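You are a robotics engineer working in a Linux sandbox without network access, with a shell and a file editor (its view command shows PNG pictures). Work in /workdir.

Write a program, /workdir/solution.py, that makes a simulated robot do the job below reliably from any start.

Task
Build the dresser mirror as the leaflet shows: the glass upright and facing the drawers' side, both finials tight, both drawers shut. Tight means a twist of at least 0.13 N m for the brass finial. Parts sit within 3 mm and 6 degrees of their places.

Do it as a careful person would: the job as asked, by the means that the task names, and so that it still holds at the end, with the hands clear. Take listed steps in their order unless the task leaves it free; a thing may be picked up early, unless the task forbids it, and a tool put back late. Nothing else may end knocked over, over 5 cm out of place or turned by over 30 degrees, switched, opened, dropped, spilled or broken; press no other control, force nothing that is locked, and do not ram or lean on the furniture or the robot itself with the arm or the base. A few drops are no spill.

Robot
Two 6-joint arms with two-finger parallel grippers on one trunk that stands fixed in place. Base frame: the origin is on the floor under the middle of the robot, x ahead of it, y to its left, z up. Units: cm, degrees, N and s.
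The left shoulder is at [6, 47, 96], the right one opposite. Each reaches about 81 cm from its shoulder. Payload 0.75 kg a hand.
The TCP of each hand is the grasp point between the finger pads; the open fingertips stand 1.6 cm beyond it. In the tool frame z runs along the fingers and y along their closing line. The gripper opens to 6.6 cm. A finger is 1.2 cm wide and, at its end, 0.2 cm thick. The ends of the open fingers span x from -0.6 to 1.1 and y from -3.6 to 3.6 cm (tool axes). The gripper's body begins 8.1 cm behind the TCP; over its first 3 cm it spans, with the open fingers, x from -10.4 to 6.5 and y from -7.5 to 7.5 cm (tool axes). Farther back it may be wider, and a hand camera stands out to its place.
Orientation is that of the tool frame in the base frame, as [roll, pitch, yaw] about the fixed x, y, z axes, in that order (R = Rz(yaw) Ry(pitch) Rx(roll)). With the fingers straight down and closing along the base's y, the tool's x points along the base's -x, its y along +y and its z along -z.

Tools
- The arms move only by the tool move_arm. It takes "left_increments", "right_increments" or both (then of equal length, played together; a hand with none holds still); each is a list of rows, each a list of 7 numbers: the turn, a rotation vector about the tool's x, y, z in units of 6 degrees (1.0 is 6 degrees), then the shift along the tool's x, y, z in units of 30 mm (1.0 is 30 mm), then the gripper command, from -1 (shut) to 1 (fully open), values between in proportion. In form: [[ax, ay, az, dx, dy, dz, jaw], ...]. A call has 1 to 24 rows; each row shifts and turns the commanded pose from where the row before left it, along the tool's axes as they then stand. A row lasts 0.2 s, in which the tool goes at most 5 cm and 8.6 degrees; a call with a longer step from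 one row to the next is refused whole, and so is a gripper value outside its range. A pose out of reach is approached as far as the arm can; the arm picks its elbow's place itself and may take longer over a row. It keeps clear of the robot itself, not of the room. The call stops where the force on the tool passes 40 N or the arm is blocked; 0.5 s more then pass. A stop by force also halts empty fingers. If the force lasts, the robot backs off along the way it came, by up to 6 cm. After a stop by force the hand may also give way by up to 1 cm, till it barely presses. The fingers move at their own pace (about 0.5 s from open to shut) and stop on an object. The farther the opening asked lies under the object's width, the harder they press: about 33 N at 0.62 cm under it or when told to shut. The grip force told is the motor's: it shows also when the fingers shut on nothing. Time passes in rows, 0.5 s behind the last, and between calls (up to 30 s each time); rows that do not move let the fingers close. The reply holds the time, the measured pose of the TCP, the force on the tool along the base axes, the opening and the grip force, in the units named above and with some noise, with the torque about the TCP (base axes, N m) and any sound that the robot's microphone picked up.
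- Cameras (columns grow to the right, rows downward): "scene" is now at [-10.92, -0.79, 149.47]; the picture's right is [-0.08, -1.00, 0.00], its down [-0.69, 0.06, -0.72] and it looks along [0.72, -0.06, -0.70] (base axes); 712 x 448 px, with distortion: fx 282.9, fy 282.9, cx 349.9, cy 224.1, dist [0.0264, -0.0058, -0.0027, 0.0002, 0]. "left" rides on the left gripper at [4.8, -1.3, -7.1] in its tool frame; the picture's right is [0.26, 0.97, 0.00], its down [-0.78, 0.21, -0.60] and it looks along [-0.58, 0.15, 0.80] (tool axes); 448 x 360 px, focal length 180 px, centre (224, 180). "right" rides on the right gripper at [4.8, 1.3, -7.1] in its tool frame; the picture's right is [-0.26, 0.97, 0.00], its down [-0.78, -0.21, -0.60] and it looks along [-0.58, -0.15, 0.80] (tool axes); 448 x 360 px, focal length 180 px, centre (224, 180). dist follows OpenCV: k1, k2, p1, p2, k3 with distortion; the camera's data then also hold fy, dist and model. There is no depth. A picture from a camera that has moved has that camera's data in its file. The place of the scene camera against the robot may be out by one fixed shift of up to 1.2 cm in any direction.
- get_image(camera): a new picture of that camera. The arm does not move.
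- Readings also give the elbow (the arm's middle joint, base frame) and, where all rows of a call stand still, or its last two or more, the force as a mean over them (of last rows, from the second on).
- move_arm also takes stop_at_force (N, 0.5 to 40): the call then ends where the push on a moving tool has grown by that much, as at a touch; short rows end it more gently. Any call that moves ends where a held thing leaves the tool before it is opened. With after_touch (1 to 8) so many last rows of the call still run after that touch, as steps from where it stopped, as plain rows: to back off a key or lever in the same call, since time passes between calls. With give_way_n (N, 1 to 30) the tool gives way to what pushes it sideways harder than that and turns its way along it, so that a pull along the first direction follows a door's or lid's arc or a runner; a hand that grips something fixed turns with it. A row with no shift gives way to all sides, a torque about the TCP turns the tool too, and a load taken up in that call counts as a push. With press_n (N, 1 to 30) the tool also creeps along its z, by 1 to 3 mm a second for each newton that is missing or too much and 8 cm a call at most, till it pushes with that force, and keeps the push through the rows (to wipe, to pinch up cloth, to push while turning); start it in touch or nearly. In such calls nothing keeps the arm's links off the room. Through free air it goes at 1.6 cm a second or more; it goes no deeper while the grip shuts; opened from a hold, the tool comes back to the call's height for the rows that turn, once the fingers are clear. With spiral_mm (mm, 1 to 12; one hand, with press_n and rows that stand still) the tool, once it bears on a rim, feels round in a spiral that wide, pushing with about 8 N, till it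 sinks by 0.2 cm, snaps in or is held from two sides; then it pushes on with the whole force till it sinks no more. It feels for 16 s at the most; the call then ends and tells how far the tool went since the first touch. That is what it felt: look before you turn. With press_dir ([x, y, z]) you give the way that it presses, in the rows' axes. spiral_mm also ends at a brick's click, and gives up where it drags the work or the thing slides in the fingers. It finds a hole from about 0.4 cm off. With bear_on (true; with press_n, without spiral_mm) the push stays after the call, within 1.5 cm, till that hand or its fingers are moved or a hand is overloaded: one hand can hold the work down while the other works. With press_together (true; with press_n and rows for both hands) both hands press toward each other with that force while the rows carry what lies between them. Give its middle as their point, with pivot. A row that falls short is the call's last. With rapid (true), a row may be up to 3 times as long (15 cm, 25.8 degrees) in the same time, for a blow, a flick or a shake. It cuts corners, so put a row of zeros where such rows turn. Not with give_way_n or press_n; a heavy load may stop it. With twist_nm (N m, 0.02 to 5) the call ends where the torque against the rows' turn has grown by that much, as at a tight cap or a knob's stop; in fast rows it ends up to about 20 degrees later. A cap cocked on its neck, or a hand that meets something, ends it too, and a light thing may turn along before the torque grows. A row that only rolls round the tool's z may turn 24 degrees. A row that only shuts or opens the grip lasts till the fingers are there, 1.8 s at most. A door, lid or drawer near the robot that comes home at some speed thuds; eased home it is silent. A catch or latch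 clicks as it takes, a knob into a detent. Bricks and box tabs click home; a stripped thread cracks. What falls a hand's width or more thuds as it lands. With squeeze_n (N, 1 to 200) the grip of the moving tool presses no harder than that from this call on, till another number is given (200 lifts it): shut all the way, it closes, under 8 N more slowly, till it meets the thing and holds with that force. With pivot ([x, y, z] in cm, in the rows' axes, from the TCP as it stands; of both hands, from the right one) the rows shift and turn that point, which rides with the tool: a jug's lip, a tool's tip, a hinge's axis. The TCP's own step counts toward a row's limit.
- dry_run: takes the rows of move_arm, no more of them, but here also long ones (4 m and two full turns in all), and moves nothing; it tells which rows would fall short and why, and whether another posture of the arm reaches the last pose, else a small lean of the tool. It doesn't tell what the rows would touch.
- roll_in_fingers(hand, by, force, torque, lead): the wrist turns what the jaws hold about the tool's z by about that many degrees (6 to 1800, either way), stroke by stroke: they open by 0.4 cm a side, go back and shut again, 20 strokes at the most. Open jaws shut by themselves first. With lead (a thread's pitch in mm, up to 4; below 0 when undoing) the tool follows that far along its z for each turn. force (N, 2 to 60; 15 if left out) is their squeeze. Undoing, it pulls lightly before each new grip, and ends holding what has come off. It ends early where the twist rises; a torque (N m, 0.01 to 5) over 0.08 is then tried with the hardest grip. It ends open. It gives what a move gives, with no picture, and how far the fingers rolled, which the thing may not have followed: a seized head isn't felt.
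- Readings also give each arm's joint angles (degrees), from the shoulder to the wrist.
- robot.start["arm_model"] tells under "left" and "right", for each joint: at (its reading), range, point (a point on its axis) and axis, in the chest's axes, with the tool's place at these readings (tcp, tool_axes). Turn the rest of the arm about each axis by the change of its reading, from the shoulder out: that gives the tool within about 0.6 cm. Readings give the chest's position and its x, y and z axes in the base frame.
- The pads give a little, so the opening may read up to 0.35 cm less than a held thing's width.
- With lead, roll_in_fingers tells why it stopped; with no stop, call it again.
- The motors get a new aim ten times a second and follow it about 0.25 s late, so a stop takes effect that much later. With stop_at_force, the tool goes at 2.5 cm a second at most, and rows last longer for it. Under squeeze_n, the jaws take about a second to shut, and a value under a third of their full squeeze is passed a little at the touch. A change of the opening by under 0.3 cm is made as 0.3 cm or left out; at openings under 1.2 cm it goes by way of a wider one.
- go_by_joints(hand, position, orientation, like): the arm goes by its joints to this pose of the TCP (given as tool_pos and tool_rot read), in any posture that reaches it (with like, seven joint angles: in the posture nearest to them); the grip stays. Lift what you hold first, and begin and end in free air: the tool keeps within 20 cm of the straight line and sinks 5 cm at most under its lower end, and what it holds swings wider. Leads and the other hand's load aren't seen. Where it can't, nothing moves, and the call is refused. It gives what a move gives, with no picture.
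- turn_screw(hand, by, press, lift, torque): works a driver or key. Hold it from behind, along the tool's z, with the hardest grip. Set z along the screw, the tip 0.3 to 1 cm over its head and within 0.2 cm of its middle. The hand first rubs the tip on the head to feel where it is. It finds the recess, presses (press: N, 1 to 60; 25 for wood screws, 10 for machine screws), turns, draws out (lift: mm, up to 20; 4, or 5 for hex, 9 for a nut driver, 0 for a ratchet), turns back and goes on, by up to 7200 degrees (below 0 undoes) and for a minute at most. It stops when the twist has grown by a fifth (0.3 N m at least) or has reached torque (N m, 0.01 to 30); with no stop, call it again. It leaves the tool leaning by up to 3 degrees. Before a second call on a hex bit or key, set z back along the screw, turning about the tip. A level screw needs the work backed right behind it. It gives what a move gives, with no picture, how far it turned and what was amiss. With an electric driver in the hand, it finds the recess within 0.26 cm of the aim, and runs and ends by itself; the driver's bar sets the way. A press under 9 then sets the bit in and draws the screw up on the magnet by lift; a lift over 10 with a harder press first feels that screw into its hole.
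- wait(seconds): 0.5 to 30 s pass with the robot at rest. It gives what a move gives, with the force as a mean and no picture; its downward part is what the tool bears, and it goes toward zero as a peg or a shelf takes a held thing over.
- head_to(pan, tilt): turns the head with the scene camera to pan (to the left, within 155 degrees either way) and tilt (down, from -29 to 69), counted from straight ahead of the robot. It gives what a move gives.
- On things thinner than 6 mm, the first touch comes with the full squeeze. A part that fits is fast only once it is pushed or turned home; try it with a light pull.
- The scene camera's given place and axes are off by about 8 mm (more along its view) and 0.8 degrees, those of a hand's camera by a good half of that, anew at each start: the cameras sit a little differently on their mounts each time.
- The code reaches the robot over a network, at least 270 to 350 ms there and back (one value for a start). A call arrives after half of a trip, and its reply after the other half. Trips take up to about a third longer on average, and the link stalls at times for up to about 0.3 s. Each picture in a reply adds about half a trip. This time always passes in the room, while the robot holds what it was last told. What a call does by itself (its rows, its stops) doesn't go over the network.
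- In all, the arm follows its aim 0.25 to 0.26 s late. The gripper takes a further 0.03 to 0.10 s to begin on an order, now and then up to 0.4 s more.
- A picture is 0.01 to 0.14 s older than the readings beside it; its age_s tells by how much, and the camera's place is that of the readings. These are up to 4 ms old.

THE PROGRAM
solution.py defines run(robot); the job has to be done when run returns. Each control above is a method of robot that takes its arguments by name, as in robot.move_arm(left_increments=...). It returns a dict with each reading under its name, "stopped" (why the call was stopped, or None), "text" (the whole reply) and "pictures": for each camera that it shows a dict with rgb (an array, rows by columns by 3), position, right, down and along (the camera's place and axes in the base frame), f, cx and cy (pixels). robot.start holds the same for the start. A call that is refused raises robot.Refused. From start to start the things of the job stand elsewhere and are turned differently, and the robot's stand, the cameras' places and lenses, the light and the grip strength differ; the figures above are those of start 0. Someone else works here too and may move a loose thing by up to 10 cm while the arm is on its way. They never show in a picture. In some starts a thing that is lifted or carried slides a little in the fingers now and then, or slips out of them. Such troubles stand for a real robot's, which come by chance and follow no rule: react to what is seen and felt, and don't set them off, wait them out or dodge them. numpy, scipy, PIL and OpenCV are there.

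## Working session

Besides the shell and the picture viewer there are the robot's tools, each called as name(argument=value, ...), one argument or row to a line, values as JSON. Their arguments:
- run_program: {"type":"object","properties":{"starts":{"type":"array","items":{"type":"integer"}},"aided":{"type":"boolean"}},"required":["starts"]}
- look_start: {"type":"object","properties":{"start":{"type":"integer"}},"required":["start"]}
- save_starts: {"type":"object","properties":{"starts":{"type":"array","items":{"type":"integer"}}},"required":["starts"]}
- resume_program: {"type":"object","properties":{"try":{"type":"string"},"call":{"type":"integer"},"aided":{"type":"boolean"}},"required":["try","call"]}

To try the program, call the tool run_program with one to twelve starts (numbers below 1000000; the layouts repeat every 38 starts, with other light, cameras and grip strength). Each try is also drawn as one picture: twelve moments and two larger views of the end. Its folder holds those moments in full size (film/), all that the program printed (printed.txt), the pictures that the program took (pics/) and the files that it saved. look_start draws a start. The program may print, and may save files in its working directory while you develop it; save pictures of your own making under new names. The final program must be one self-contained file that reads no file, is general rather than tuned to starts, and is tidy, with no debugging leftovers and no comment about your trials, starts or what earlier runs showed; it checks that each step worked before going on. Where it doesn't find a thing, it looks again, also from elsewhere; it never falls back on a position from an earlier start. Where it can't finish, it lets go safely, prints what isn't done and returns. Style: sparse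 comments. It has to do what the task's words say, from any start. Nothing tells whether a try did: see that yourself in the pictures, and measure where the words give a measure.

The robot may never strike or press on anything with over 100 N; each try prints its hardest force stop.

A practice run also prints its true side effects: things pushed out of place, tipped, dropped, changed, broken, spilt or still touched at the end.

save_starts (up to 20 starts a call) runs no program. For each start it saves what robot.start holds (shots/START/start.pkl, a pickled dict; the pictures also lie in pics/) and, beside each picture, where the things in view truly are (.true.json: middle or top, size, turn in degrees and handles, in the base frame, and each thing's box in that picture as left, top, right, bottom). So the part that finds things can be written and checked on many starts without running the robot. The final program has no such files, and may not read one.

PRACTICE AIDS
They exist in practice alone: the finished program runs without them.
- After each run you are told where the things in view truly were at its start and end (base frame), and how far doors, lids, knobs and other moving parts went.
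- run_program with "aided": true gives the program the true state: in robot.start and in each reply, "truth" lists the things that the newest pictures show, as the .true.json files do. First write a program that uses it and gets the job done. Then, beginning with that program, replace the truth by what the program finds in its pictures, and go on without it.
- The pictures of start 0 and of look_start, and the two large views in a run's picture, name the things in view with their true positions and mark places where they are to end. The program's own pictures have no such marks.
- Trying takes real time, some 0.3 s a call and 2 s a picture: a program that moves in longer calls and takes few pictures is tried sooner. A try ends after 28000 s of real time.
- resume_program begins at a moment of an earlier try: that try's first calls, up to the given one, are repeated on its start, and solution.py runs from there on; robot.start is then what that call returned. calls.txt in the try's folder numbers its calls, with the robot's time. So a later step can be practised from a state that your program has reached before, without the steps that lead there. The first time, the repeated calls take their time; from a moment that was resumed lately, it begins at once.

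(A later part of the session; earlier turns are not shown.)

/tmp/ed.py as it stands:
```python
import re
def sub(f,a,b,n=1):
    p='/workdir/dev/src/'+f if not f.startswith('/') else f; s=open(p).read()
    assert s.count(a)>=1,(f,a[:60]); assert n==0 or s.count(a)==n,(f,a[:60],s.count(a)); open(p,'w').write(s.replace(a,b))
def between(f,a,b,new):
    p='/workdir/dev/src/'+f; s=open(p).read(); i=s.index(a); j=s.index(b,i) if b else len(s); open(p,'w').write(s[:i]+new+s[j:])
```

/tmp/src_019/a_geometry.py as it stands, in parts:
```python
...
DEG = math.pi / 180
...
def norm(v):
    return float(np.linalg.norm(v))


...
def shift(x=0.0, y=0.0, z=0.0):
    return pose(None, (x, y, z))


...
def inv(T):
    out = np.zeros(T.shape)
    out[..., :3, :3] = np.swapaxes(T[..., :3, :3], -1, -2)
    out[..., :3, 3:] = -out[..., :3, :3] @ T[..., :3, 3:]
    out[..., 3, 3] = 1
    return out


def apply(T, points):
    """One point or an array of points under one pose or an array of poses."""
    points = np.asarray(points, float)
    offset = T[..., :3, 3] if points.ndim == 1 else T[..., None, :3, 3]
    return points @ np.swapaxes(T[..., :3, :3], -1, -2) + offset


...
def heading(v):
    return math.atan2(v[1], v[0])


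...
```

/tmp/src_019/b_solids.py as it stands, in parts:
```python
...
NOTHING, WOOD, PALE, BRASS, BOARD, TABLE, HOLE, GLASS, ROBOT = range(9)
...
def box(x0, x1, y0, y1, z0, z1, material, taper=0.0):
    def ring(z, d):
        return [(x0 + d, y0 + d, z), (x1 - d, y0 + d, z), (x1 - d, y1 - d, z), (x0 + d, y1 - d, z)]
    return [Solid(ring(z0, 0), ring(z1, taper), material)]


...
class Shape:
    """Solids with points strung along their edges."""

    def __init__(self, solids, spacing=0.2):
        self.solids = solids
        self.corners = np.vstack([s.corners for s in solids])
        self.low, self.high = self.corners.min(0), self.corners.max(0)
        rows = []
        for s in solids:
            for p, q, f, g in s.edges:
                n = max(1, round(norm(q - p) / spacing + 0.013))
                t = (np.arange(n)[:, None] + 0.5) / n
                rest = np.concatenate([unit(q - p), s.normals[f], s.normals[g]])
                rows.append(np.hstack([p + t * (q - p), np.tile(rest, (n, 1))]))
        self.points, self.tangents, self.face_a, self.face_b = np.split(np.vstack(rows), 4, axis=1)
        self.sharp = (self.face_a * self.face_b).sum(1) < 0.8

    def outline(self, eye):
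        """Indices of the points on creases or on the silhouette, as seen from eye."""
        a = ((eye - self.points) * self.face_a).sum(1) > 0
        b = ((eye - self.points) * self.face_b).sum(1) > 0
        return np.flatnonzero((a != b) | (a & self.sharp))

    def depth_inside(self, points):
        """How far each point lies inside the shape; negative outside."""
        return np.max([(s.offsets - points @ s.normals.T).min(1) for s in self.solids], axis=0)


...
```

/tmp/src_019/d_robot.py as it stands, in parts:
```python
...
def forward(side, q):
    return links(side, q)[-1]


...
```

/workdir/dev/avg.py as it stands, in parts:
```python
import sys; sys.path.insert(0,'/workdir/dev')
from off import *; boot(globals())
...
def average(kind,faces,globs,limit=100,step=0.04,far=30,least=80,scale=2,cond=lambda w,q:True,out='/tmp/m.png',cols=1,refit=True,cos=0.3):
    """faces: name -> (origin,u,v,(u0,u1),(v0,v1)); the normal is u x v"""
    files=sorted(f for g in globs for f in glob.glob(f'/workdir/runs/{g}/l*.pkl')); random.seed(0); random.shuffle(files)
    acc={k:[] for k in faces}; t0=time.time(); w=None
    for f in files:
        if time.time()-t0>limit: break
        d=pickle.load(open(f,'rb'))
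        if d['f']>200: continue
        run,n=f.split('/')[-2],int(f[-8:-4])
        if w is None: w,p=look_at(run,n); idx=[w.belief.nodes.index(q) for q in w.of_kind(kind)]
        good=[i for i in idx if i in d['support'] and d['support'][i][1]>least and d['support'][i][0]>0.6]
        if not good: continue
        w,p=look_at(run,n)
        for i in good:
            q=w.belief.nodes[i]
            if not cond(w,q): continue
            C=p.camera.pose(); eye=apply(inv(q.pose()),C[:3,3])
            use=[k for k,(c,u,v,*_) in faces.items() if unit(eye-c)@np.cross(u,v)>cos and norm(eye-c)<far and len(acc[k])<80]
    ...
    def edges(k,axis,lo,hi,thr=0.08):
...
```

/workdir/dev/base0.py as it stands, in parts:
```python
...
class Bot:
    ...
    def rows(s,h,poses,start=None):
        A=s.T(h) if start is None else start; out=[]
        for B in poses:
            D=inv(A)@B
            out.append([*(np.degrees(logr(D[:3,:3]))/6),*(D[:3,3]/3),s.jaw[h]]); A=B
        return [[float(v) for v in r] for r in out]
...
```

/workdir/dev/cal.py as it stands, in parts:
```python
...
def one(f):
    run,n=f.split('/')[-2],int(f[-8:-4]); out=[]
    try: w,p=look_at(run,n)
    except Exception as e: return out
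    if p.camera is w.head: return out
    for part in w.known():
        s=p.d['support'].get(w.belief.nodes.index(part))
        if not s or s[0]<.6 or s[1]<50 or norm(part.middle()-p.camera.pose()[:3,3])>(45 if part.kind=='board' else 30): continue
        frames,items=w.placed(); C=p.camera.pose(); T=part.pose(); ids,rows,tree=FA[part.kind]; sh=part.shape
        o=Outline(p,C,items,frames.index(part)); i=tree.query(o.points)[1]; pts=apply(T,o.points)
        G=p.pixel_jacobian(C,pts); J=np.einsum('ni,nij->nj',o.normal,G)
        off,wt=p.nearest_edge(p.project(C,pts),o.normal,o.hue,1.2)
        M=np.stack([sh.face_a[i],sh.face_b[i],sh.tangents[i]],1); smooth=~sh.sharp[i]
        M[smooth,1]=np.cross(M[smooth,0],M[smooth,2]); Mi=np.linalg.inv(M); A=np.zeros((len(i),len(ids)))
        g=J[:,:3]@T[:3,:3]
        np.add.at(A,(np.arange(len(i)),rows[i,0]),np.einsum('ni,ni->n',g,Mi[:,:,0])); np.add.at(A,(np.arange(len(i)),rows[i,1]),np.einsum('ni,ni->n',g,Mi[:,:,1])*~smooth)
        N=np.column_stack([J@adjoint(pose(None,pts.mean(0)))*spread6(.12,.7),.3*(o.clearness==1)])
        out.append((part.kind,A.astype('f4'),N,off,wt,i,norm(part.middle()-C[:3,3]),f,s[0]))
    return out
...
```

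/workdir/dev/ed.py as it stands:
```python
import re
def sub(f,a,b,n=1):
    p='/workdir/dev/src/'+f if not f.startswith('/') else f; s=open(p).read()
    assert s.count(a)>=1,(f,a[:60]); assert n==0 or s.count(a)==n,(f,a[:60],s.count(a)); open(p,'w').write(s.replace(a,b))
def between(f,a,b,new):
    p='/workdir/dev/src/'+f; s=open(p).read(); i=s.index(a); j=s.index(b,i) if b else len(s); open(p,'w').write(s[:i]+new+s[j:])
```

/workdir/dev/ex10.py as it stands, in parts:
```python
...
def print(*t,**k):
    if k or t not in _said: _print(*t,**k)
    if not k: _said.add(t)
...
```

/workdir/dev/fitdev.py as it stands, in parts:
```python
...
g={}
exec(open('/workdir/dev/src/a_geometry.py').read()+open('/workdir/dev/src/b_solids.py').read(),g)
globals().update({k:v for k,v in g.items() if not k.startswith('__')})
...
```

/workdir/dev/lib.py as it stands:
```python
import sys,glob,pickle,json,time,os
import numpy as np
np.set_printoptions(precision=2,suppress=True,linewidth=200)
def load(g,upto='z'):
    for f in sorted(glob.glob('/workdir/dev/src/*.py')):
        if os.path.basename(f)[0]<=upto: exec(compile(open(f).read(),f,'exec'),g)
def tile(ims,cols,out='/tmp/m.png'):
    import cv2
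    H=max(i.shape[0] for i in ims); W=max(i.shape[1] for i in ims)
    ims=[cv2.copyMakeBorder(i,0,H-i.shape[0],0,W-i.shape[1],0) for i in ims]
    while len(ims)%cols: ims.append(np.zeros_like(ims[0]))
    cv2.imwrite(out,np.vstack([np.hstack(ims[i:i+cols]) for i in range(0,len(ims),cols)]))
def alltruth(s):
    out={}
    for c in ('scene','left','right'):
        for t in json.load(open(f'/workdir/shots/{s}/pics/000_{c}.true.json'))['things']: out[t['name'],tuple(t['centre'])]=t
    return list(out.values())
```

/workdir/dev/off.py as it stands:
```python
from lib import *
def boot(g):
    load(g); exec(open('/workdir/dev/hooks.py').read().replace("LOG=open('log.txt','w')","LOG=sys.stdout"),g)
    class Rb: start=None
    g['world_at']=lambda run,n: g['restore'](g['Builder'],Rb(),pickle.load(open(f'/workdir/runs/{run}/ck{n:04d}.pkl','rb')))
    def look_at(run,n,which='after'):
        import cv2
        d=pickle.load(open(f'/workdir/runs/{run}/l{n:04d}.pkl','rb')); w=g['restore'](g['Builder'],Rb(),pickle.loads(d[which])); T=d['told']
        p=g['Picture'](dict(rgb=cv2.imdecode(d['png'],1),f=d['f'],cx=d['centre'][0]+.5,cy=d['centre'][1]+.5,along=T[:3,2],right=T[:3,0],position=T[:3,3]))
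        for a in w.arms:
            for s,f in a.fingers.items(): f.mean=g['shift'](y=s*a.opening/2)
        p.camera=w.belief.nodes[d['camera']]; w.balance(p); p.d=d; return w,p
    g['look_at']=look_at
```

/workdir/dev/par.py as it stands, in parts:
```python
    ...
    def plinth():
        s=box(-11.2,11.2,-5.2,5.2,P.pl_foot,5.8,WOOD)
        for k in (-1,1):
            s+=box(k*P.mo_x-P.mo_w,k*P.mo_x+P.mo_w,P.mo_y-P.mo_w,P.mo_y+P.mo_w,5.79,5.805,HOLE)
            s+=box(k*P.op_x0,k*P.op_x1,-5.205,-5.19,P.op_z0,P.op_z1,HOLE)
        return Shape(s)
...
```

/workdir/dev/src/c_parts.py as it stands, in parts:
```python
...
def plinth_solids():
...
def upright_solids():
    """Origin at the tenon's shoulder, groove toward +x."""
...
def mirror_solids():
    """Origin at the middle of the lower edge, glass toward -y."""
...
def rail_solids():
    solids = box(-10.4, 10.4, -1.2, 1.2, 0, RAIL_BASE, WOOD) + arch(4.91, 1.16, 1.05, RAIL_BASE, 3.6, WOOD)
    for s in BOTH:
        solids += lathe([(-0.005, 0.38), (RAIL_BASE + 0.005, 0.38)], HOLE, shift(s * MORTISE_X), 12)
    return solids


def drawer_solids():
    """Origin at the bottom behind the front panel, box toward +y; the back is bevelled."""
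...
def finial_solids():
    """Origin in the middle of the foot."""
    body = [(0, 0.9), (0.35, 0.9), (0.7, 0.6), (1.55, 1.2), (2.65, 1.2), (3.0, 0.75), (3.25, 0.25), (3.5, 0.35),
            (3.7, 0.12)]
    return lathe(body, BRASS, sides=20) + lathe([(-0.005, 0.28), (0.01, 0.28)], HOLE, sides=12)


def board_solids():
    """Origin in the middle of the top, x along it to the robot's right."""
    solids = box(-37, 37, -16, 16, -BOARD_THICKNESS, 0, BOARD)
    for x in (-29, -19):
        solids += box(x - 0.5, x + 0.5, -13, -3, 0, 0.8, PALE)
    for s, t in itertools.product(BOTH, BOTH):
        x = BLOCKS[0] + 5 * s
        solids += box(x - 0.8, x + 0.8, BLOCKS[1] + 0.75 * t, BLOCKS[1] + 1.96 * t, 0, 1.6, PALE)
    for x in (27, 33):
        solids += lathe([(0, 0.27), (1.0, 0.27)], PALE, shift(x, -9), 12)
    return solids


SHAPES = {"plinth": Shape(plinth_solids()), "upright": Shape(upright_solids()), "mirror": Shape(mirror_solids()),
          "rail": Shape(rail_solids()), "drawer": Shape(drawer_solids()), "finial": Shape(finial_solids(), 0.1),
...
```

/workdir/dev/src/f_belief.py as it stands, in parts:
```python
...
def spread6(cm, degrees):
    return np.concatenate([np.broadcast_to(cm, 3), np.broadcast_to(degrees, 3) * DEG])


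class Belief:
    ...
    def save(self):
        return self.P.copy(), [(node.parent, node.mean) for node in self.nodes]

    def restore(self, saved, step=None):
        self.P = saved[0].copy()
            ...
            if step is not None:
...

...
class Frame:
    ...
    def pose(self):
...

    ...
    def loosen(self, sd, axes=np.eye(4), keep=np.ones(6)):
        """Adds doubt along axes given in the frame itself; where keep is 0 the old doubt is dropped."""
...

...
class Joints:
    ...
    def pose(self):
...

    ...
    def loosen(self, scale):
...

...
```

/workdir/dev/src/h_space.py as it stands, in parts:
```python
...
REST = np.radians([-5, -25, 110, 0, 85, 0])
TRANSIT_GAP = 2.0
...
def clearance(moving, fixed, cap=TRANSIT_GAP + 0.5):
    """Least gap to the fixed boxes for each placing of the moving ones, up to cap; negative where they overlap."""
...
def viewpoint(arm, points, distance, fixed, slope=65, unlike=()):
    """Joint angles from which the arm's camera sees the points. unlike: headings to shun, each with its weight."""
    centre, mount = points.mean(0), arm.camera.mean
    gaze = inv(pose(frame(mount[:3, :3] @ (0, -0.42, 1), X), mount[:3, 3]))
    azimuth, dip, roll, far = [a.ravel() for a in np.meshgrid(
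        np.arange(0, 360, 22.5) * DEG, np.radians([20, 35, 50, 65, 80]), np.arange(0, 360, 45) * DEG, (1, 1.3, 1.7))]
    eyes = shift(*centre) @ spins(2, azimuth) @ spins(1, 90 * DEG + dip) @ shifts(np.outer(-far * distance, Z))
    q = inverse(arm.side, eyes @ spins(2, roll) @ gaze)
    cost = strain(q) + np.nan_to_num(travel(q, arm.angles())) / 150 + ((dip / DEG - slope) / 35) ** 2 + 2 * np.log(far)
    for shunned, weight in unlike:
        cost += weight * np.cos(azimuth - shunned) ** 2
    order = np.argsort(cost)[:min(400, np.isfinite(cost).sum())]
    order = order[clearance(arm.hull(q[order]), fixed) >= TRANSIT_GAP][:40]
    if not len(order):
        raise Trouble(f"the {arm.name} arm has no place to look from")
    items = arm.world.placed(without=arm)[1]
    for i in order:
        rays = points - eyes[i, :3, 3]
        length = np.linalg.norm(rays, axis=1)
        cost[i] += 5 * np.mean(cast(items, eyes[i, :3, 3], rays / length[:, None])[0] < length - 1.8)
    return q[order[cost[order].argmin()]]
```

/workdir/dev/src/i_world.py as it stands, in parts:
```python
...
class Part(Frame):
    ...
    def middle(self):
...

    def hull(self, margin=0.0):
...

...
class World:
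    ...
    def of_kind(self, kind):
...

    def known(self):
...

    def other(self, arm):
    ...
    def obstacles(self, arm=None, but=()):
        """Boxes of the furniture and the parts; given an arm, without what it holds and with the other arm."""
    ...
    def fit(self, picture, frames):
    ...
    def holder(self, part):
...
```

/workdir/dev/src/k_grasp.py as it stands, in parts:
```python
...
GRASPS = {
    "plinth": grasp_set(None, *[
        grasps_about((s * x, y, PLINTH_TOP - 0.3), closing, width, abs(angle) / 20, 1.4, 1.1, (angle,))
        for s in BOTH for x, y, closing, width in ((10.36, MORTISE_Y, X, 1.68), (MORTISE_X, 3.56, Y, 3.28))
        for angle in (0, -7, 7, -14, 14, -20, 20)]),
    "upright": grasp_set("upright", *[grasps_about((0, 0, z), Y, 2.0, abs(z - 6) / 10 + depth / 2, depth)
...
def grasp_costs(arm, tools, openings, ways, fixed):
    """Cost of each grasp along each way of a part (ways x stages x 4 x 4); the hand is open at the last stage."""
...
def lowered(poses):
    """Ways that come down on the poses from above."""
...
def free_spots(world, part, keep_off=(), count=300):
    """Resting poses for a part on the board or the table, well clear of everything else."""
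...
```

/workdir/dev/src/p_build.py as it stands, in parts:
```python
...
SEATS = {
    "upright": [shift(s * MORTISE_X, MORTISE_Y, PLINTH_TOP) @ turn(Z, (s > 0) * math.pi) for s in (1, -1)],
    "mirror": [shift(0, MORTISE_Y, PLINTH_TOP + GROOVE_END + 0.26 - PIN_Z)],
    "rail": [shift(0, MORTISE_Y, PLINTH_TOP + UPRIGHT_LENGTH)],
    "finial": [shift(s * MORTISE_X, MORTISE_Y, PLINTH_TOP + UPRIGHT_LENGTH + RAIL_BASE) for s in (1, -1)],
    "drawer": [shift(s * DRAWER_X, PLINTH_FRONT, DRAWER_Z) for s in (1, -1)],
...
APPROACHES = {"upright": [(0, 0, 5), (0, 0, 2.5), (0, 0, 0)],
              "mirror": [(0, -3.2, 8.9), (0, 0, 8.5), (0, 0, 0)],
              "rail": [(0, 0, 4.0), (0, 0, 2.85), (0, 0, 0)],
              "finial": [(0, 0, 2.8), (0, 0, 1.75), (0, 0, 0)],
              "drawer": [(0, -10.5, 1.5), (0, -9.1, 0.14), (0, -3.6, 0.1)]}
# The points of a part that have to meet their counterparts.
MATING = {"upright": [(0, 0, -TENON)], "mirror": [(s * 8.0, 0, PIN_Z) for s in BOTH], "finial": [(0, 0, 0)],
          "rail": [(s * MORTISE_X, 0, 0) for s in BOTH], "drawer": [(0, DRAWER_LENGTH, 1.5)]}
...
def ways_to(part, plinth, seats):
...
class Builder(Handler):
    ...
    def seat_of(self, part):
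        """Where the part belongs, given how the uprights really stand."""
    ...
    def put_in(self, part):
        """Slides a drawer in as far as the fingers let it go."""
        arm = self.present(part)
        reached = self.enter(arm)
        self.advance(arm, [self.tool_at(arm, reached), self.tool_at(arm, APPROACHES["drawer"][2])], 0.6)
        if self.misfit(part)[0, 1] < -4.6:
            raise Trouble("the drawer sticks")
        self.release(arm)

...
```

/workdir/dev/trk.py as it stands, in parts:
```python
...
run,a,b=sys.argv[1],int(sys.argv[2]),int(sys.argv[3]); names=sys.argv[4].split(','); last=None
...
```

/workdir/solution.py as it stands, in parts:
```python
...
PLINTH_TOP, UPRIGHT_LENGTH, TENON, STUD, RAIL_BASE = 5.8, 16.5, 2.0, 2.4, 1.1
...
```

View /tmp/m.png

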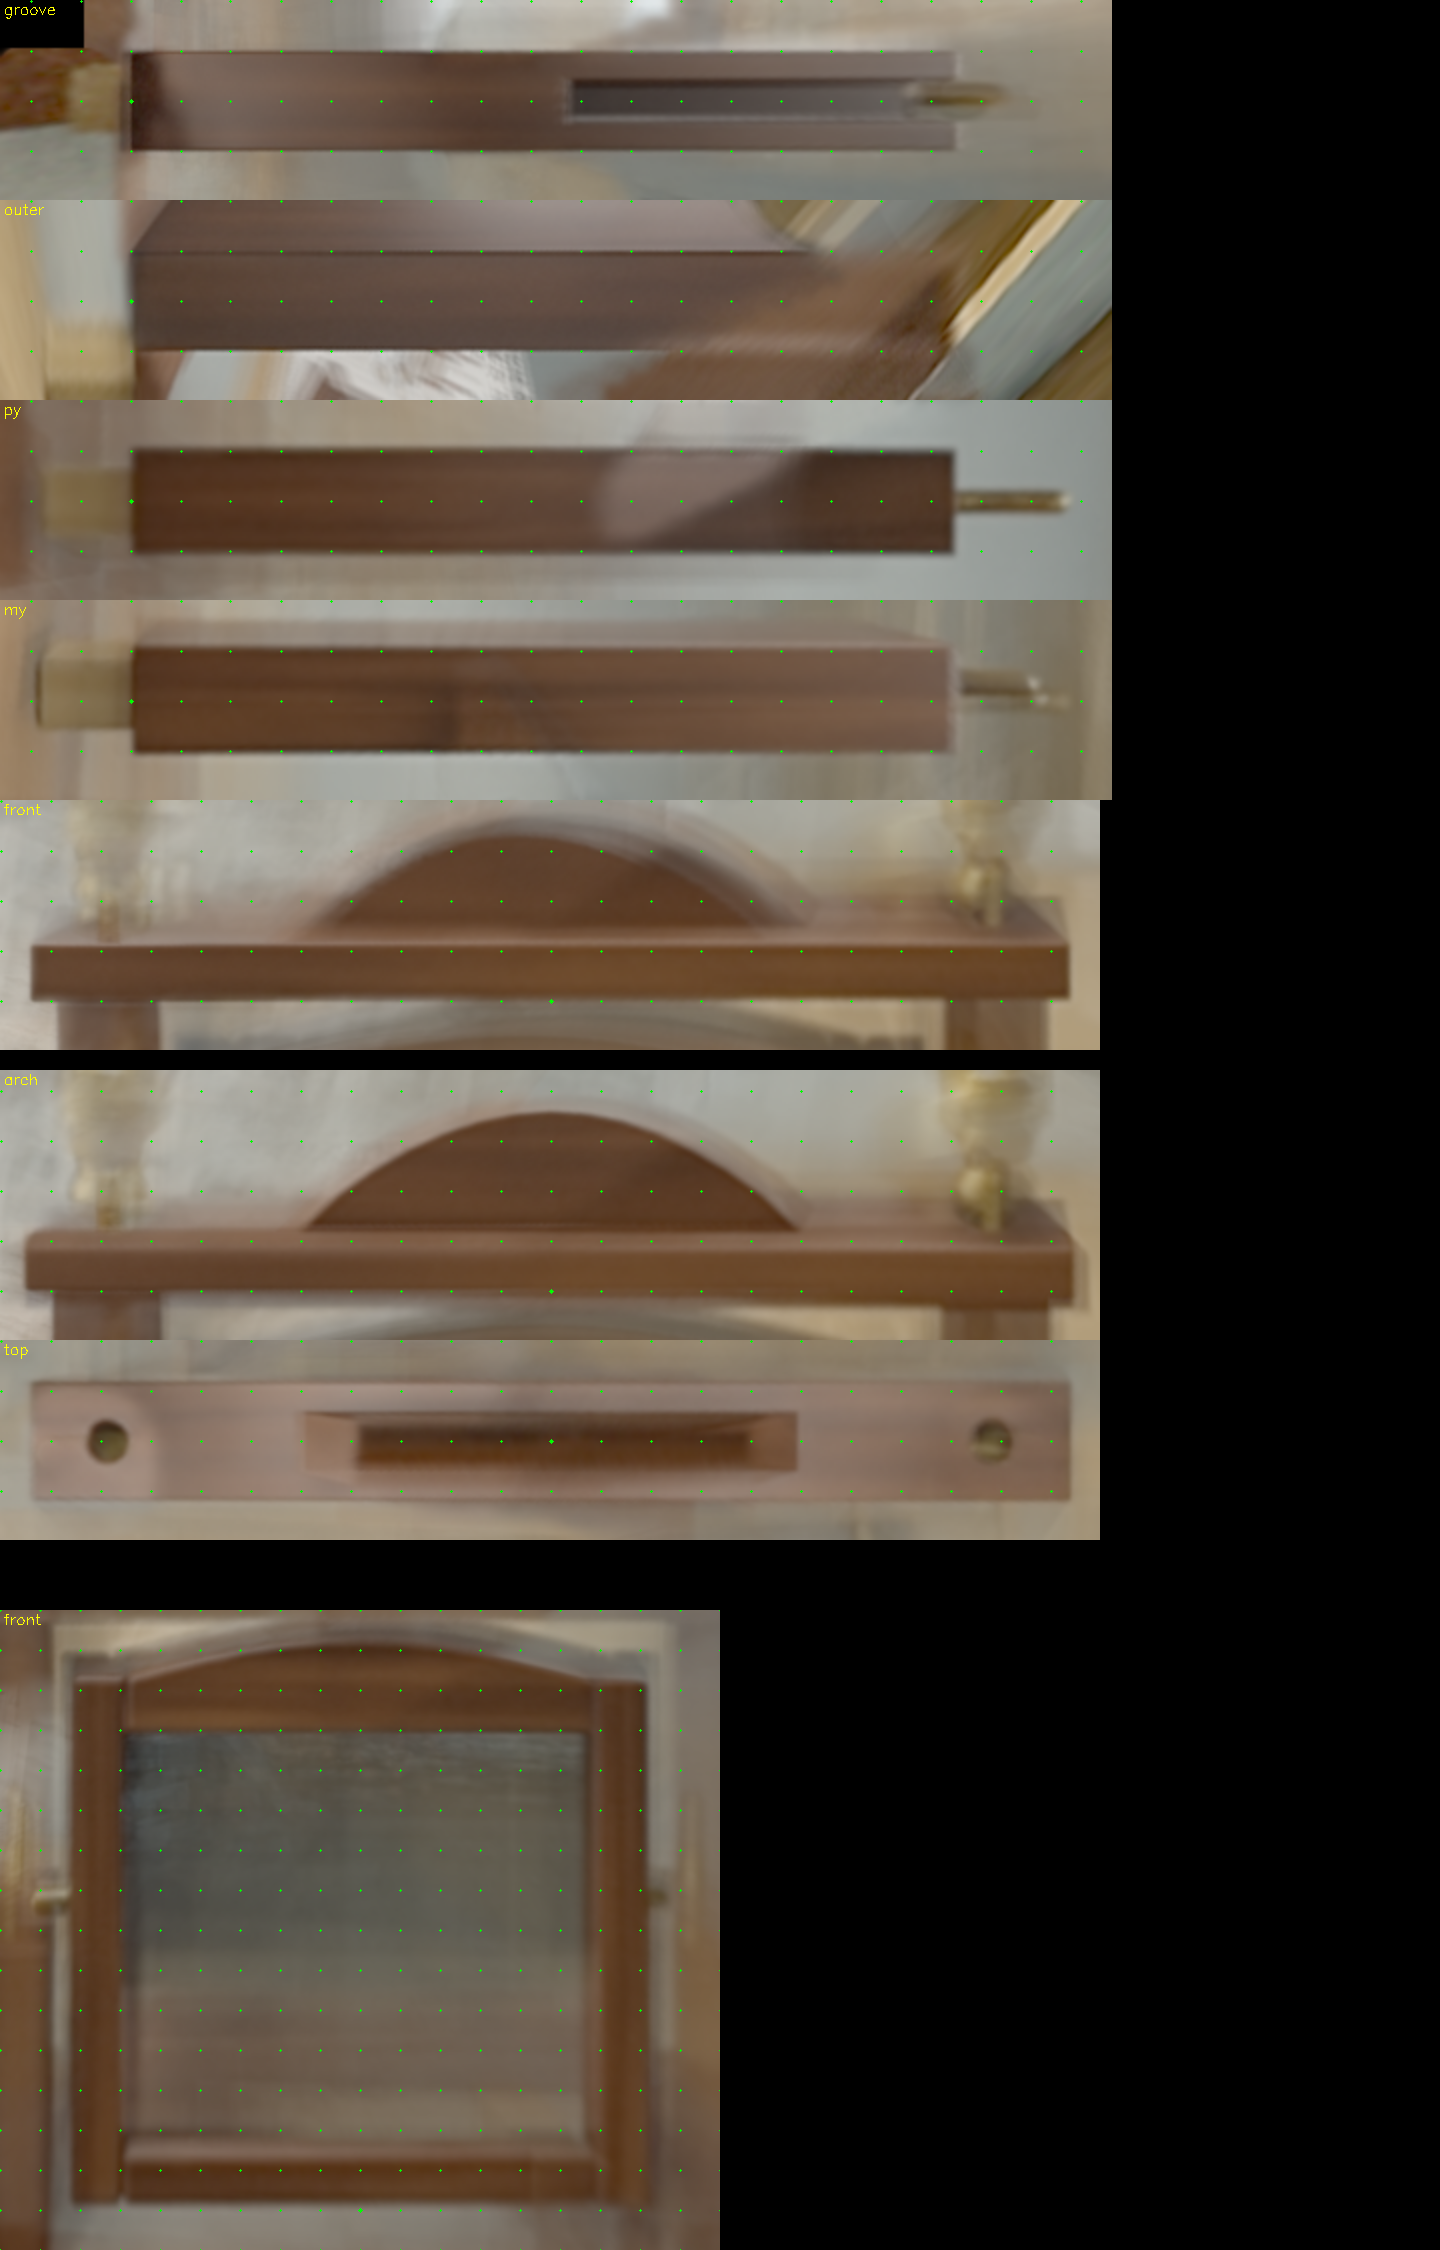

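```bash
cd /workdir/dev && sed -i 's/for q in w.of_kind(kind)\]/for q in w.of_kind(kind) or [w.board]]/' avg.py && cat > /tmp/a4.py <<'E'
import sys; sys.path.insert(0,'/workdir/dev')
from avg import *
e=average('board',{'top':((0,0,0),X,Y,(-40,40),(-23,19)),'up':((0,0,.8),X,Y,(-33,-15),(-15,0)),'up2':((25,11.5,1.6),X,Y,(-8,8),(-4,4))},['022_*'],limit=150,least=200,out='/tmp/m4.png',far=60,step=0.08,scale=1.4,refit=False)
e('top','v',-10,10); e('top','u',-1,6); e('up','u',-11,-5); e('up','v',-29.3,-28.7); e('up','v',-19.3,-18.7); e('up2','u',-1.7,-1); e('up2','v',-5.5,-4.5)
E
cat > /tmp/a3.py <<'E'
import sys; sys.path.insert(0,'/workdir/dev')
from off import *; boot(globals())
import random
files=sorted(glob.glob('/workdir/runs/022_*/l*.pkl')+glob.glob('/workdir/runs/028_*/l*.pkl')); random.seed(1); random.shuffle(files)
def shape(b,drop=False):
    s=plinth_solids(); s[0]=box(-11.2,11.2,-5.2,5.2,b,PLINTH_TOP,WOOD)[0]; S=Shape(s)
    if drop:
        k=S.points[:,2]>b+0.01
        for a in ('points','tangents','face_a','face_b','sharp'): setattr(S,a,getattr(S,a)[k])
    return S
V={'old':shape(.16),'new':shape(.8),'drop':shape(.8,True)}; res={k:[] for k in V}; t0=time.time()
for f in files:
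    if time.time()-t0>150: break
    d=pickle.load(open(f,'rb')); s=d['support'].get(10)
    w,p=look_at(f.split('/')[-2],int(f[-8:-4]),'before'); s=d['support'].get(w.belief.nodes.index(w.plinth))
    if s is None or s[1]<60 or w.holder(w.plinth): continue
    w.plinth.loosen(spread6(.15,.3)); s0=w.belief.save(); o={}
    for k,S in V.items():
        w.belief.restore(s0); w.plinth.shape=S; r=w.fit(p,w.known()).support.get(w.plinth); o[k]=(r.share if r else 0,*(inv(p.camera.pose())@w.plinth.pose()@shift(0,0,5.8))[:3,3])
    for k in V: res[k].append((o[k][0],norm(np.subtract(o[k][1:],o['drop'][1:]))))
for k,v in res.items(): v=np.array(v); print(k,len(v),'share pct',np.percentile(v[:,0],[2,10,25,50]),'vs drop',np.percentile(v[:,1],[50,75,90,98]))
E
export OMP_NUM_THREADS=1; (python3 /tmp/a4.py > /tmp/a4.txt 2>&1 &) ; python3 /tmp/a3.py; sleep 5; cat /tmp/a4.txt
```

```text
old 194 share pct [0.45 0.64 0.77 0.89] vs drop [0.02 0.03 0.06 0.14]
new 194 share pct [0.51 0.72 0.82 0.94] vs drop [0.01 0.03 0.06 0.11]
drop 194 share pct [0.57 0.74 0.86 0.97] vs drop [0. 0. 0. 0.]
top 80
up 80
up2 80
top v (-10, 10) -16.04(0.8) -20.09(1.0)
top u (-1, 6) 
up u (-11, -5) -29.50(0.7) -28.45(2.7) -27.88(0.9) -19.53(1.2) -18.46(2.9) -17.97(0.8)
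up v (-29.3, -28.7) -2.05(0.8) -13.02(1.1)
up v (-19.3, -18.7) -2.04(0.8) -13.04(1.4)
up2 u (-1.7, -1) -5.78(1.7) -4.09(3.3) -3.32(0.9) 4.22(1.5) 5.88(2.4) 6.32(0.7)
up2 v (-5.5, -4.5) 0.75(2.7) 0.25(1.1) -0.76(1.5) -2.03(2.1)
```

View /tmp/m4.png

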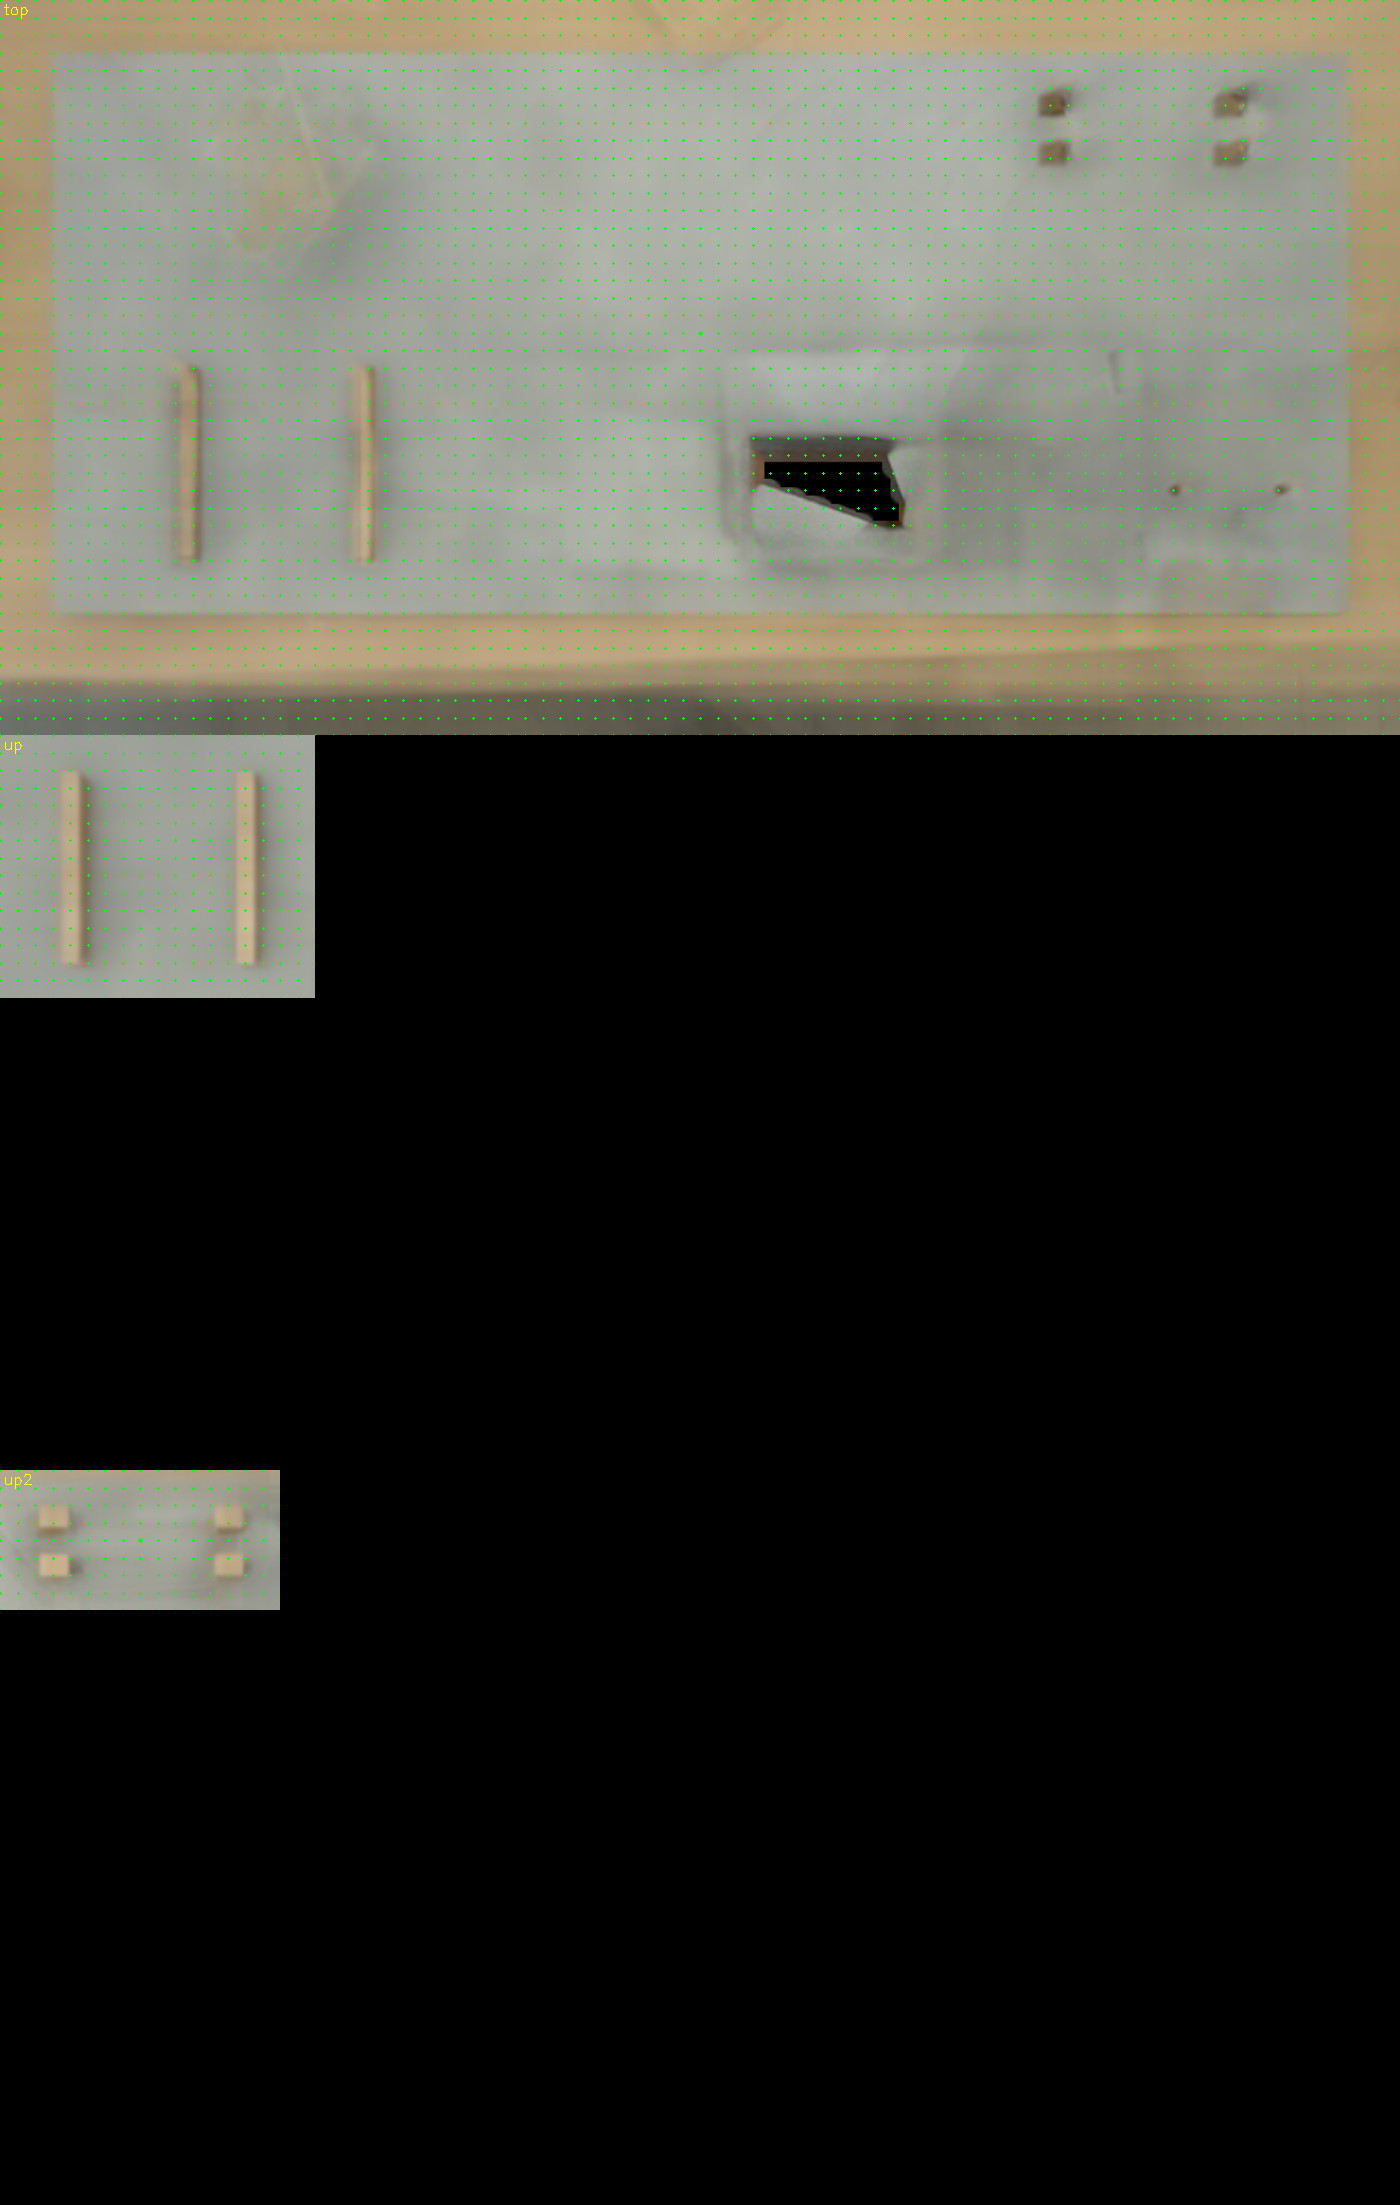

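```bash
cd /workdir/dev && python3 - <<'E'
from ed import *
sub('c_parts.py',"box(x - 0.5, x + 0.5, -13, -3, 0, 0.8, PALE)","box(x - 0.5, x + 0.5, -13, -2, 0, 0.8, PALE)")
sub('c_parts.py','"plinth": Shape(plinth_solids())','"plinth": Shape(plinth_solids(), shaded=0.8)')
sub('c_parts.py','''SHAPES = {"plinth": Shape(plinth_solids(), shaded=0.8), "upright": Shape(upright_solids()), "mirror": Shape(mirror_solids()),
          "rail": Shape(rail_solids()), "drawer": Shape(drawer_solids()), "finial": Shape(finial_solids(), 0.1),
          "board": Shape(board_solids(), 0.3)}''','''SHAPES = {"plinth": Shape(plinth_solids(), shaded=0.8), "upright": Shape(upright_solids()),
          "mirror": Shape(mirror_solids()), "rail": Shape(rail_solids()), "drawer": Shape(drawer_solids()),
          "finial": Shape(finial_solids(), 0.1), "board": Shape(board_solids(), 0.3)}''')
sub('b_solids.py','''    """Solids with points strung along their edges."""

    def __init__(self, solids, spacing=0.2):''','''    """Solids with points strung along their edges, except those at or under a height where shadow hides them."""

    def __init__(self, solids, spacing=0.2, shaded=-np.inf):''')
sub('b_solids.py','''        self.points, self.tangents, self.face_a, self.face_b = np.split(np.vstack(rows), 4, axis=1)''','''        rows = np.vstack(rows)
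        self.points, self.tangents, self.face_a, self.face_b = np.split(rows[rows[:, 2] > shaded + 0.01], 4, axis=1)''')
E
./lg 028_start13 298 380 "  mv \|CHECKPOINT\| look " 170; cat /tmp/t3.py | head -50
```

```text
[301] find finial True [(38, 0.91), (36, 0.93), (6, 0.63)] [ 36.53 -38.71  76.18]  fin err[-0.5 -0.   0.1] t90 1.3s
[301] plan finial right 11 cost 1.4 take 0.6 direct
[305]   near [-0.12  0.04 -0.02]
[306]   reached [ 0.01  0.01 -0.03]
[307]   jaw r 0.0 -> 2.27 23.7 [ 36.96 -38.5   77.27]
[310]   sits [-0.08 -0.02  0.05] Support(share=np.float64(0.8881239242685025), amount=np.float64(116.2), merit=np.float32(36.50898))
[313]   sits [-0.08 -0.03  0.07] Support(share=np.float64(0.8099824868651487), amount=np.float64(114.2), merit=np.float32(38.718422))
[315]   gaze off blind 78
[319]   lined [[-0.07, -0.05, -0.1]]
[320]   lined [[0.03, -0.01, -0.02]]
[321]   felt [[0.03, 0.05, 0.71]]
[323]   misfit [[0.01, 0.0, 0.72]]
[324]   felt [[-0.02, 0.04, 0.7]]
[326]   misfit [[-0.0, -0.02, 0.71]]
[327]   jaw r 4.6 -> 4.58 0.1 [ 40.9    5.36 101.39]
[331]   released [-0.03 -0.02  0.71  0.23 -0.4   0.45]
[336]   near [0.01 0.04 0.01]
[337]   reached [0.01 0.03 0.06]
[338]   screw 319  twist -0.03 2.31 [ 41.68   5.29 101.93]
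[340]   finial [[-0.01  0.    0.68]]
[341]   anchor moved [ 0.05  0.05 -0.23  0.16  0.15  0.18]
[343]   screw 320  twist -0.01 2.27 [ 41.53   5.42 101.94]
[345]   finial [[-0.    0.01  0.62]]
[348]   screw 319  twist -0.06 2.27 [ 41.61   5.32 101.52]
[350]   finial [[0.03 0.   0.55]]
[353]   screw 319  twist -0.05 2.27 [ 41.69   5.4  101.62]
[355]   finial [[0.03 0.01 0.46]]
[358]   screw 319  twist -0.07 2.27 [ 41.81   5.61 101.57]
[360]   finial [[0.06 0.   0.38]]
[361]   anchor moved [ 0.02 -0.06 -0.25  0.06  0.11  0.38]
[363]   screw 319  twist -0.03 2.27 [ 41.61   5.91 101.51]
[365]   finial [[ 0.05 -0.    0.22]]
[366]   anchor moved [-0.04 -0.03  0.17 -0.22  0.03  0.09]
[368] move_arm  | stopped in row 21 (left hand): the torque grew by the amount asked; the commanded pose is now the measured one 
[368]   screw 271 in row 21  twist 0.31 2.27 [ 41.57   6.03 101.27]
[369]   bore [ 41.71   6.09 101.19] [-8.2, 8.4, 0.0]
[371]   finial [[0.01 0.03 0.15]]
[374] move_arm  | stopped in row 4 (left hand): the torque grew by the amount asked; the commanded pose is now the measured one 
[374]   screw 3 in row 4 ( twist 0.26 2.27 [ 41.71   6.24 101.15]
[375]   bore [ 41.72   6.25 101.14] [-9.2, 8.6, -0.1]
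[377]   finial [[0.03 0.01 0.12]]
[378]   jaw l 4.8 -> 4.79 0.0 [ 41.6    6.4  103.13]
[380] plan drawer right 0 cost 1.5 take 0.7 direct
import sys; sys.path.insert(0,'/workdir/dev')
from lib import *
t0=time.time(); load(globals()); print('import',time.time()-t0, {k:len(g.tool) for k,g in GRASPS.items()})
exec(open('/workdir/dev/hooks.py').read().replace("LOG=open('log.txt','w')","LOG=sys.stdout"))
class Rb:
    def __init__(s,st): s.start=st
def ideal(s):
    st=pickle.load(open(f'/workdir/shots/{s}/start.pkl','rb')); w=Handler(Rb(st)); tr=alltruth(s); items=truth_items(tr)
    B=[T for n,T in items if n=='board'][0]; w.board.reset(None,B,np.zeros(6)); w.board.known=True
    for t in tr:
        if 'finial' in t['name']: items.append(('finial',pose(rot(Z*t['yaw']*DEG),[*t['centre'][:2],74.9])@RESTS['finial'][0]))
    for n,T in items:
        ps=[p for p in w.of_kind(n) if not p.known]
        if ps: ps[0].reset(w.board,inv(B)@T,np.zeros(6)); ps[0].known=ps[0].seen=ps[0].examined=True
    for a in w.arms: a.joints.read=REST
    return w
if __name__=='__main__':
  for s in map(int,sys.argv[1:]):
    w=ideal(s); t0=time.time(); g=work_spot(w)
    try:
        way,hit,st=plan_slide(w,g); print(s,'from',deg6(np.r_[plinth_state(w),0,0])[[0,1,3]],'goal',deg6(np.r_[g,0,0])[[0,1,3]],'awk %.1f'%awkwardness(w,g),len(way),[p.kind for p in hit],[(a.name,int(g),GRASPS['plinth'].cost[g]*20,len(p)) for a,g,p in st],'%.1fs'%(time.time()-t0))
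    except Trouble as e: print(s,e)
```

```bash
cd /workdir/dev && python3 - <<'E'
from ed import *
sub('p_build.py','(0, -9.1, 0.14), (0, -3.6, 0.1)]','(0, -9.1, 0.07), (0, -3.9, 0.05)]')
sub('p_build.py','[0, 1] < -4.6:','[0, 1] < -4.9:')
E
cat > /tmp/a5.py <<'E'
import sys; sys.argv=['x','17']
exec(open('/tmp/t6.py').read())
part=[p for p in w.parts if not p.fitted and p.kind=='drawer'][0]
print(part.middle(),heading(part.pose()[:3,1])/DEG,w.plinth.middle(),[ (p.middle(),p.fitted) for p in w.of_kind('drawer')])
taken=[p.seat[0,3] for p in w.of_kind('drawer') if p.fitted]; seats=[T for T in SEATS['drawer'] if abs(T[0,3]-taken[0])>1]
G=GRASPS['drawer']; fixed=w.obstacles(but=[part]); ways=ways_to(part,w.plinth.pose(),seats)
for a in w.arms:
    t=grasp_costs(a,G.pick,G.opening,lowered(part.pose()[None]),fixed)[0]; g=grasp_costs(a,G.tool,G.opening,ways,fixed)[0]
    print(a.name,'take',np.flatnonzero(np.isfinite(t)),'give',np.flatnonzero(np.isfinite(g)))
    sp=free_spots(w,part,count=1200); l=grasp_costs(a,G.tool,G.opening,lowered(sp),fixed); a.l=l; a.sp=sp
    print(len(sp),np.isfinite(l).any(1).sum())
both=np.all([np.isfinite(grasp_costs(a,G.tool,G.opening,lowered(sp),fixed)).any(1) for a in w.arms],0); print(both.sum(),sp[both][:10,:3,3])
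E
OMP_NUM_THREADS=1 python3 /tmp/a5.py
```

```text
import 0.5946998596191406 {'plinth': 56, 'upright': 266, 'mirror': 460, 'rail': 104, 'drawer': 89, 'finial': 34}
17 9 OK drawer R 2 5.4 t0.8 > | finial L 10 5.8 t0.6 > | SLIDE l | up L 93 6.7 t0.7 > | up R 92 1.4 t1.4 | up L 140 1.1 t1.0 | mirror R 348 1.8 t1.8 | rail R 8 0.0 t0.0 | finial R 10 1.3 t1.3 lean0 | finial L 10 0.6 t0.6 lean0 | drawer L 0 1.0 t0.7 | drawer R 29 1.8 t0.7 4sTraceback (most recent call last):
  File "/tmp/a5.py", line 3, in <module>
    part=[p for p in w.parts if not p.fitted and p.kind=='drawer'][0]
         ~~~~~~~~~~~~~~~~~~~~~~~~~~~~~~~~~~~~~~~~~~~~~~~~~~~~~~~~~^^^
IndexError: list index out of range
```

```bash
cd /workdir/dev && cat trk.py; for s in 0 1 2 3 4 7 13 20 31; do python3 - $s <<'E'
import sys,glob,pickle,re
s=sys.argv[1]; fs=sorted(glob.glob(f'/workdir/runs/022_start{s}/l*.pkl')); out=[]; last=None
for f in fs:
    d=pickle.load(open(f,'rb'))
    for t in d['truth'] or []:
        if t['name']=='framed mirror' and abs(t['centre'][2]-89.4)<1 and t['tilt']!=last: last=t['tilt']; out.append((int(f[-8:-4]),last))
        if t['name']=='mirror plinth': pl=t
        if 'board' in t['name']: b=t
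import numpy as np
a=np.radians(b['yaw']); v=np.subtract(pl['centre'],b['centre'])[:2]
print(s,out,'plinth in board y %.2f'%(v@(-np.sin(a),np.cos(a))),'yaw',pl['yaw']-b['yaw'],'tilt',pl['tilt'])
E
done
```

```text
import pickle,glob,sys
run,a,b=sys.argv[1],int(sys.argv[2]),int(sys.argv[3]); names=sys.argv[4].split(','); last=None
for f in sorted(glob.glob(f'/workdir/runs/{run}/l0*.pkl')):
    n=int(f[-8:-4])
    if a<=n<=b:
        d=pickle.load(open(f,'rb')); s=' '.join(f"{t['name'].split()[-1][:3]}{t['centre']}y{t['yaw']:.0f}t{t['tilt']}" for t in d['truth'] if t['name'].split()[-1] in names).replace(', ',',')
        if s!=last: print(n,s)
        last=s
0 [(227, 1), (228, 0), (260, 1), (265, 0), (421, 1), (426, 0)] plinth in board y -12.50 yaw -10.0 tilt 0
1 [(164, 1), (169, 0), (195, 1), (200, 0), (351, 1), (387, 0)] plinth in board y -7.40 yaw 0.0 tilt 0
2 [(225, 1), (230, 0), (373, 1), (378, 0), (420, 1), (425, 0)] plinth in board y -8.30 yaw 1.0 tilt 0
3 [(187, 0), (188, 1), (192, 0), (220, 1), (225, 0), (381, 1), (417, 0)] plinth in board y -10.63 yaw -4.0 tilt 0
4 [(187, 1), (192, 0), (230, 1), (235, 0), (388, 1)] plinth in board y -7.19 yaw 0.0 tilt 0
7 [(216, 1), (221, 0), (266, 1), (271, 0), (426, 1), (460, 0)] plinth in board y -7.30 yaw 5.0 tilt 0
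13 [(174, 0), (205, 1), (210, 0), (321, 1), (322, 0), (377, 1), (429, 0)] plinth in board y -9.20 yaw -11.0 tilt 0
20 [(230, 0), (276, 1), (281, 0), (425, 1), (430, 0), (435, 2), (465, 1), (466, 0)] plinth in board y -11.62 yaw 3.0 tilt 0
31 [(257, 1), (262, 0)] plinth in board y -6.08 yaw 3.0 tilt 0
```

```bash
cd /workdir/dev && python3 - <<'E'
from ed import *
sub('h_space.py','''    order = np.argsort(cost)[:min(400, np.isfinite(cost).sum())]
    order = order[clearance(arm.hull(q[order]), fixed) >= TRANSIT_GAP][:40]
''','''    order = np.argsort(cost)[:np.isfinite(cost).sum()]
    if len(order):
        order = order[clearance(arm.hull(q[order]), fixed) >= TRANSIT_GAP][:40]
''')
E
cat > /tmp/a6.py <<'E'
import sys; sys.path.insert(0,'/workdir/dev')
from off import *; boot(globals())
for run,n in (('028_start13',393),('028_start13',484),('028_start13',437),('028_start13',561)):
    w,p=look_at(run,n); arm=[a for a in w.arms if a.held][0]; h=w.other(arm); part=arm.held
    lined_up = shift(*w.plinth.pose()[:3, :3] @ APPROACHES[part.kind][1]) @ w.seat_of(part); points=apply(lined_up,MATING['drawer']); t0=time.time()
    try:
        q=viewpoint(h,np.array([*points,*(points-Z)]),15,w.obstacles(h),45,[(heading(arm.pose()[:3,1])+math.pi/2,4)])
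        print(n,arm.name,part.seat[0,3],'eye',apply(inv(w.plinth.pose()),(forward(h.side,q)@h.camera.mean)[:3,3]),time.time()-t0)
    except Trouble as e: print(n,e,clearance(h.hull(REST),w.obstacles(h)), arm.pose()[:3,3])
E
OMP_NUM_THREADS=1 python3 /tmp/a6.py
```

```text
393 right 3.5 eye [-17.38  -5.62  17.1 ] 0.07850241661071777
484 the left arm has no place to look from 2.5 [26.43 -3.52 80.96]
437 left -3.5 eye [17.66 -4.75 16.66] 0.08359670639038086
561 right 3.5 eye [-12.91  -5.57  21.99] 0.06279921531677246
```

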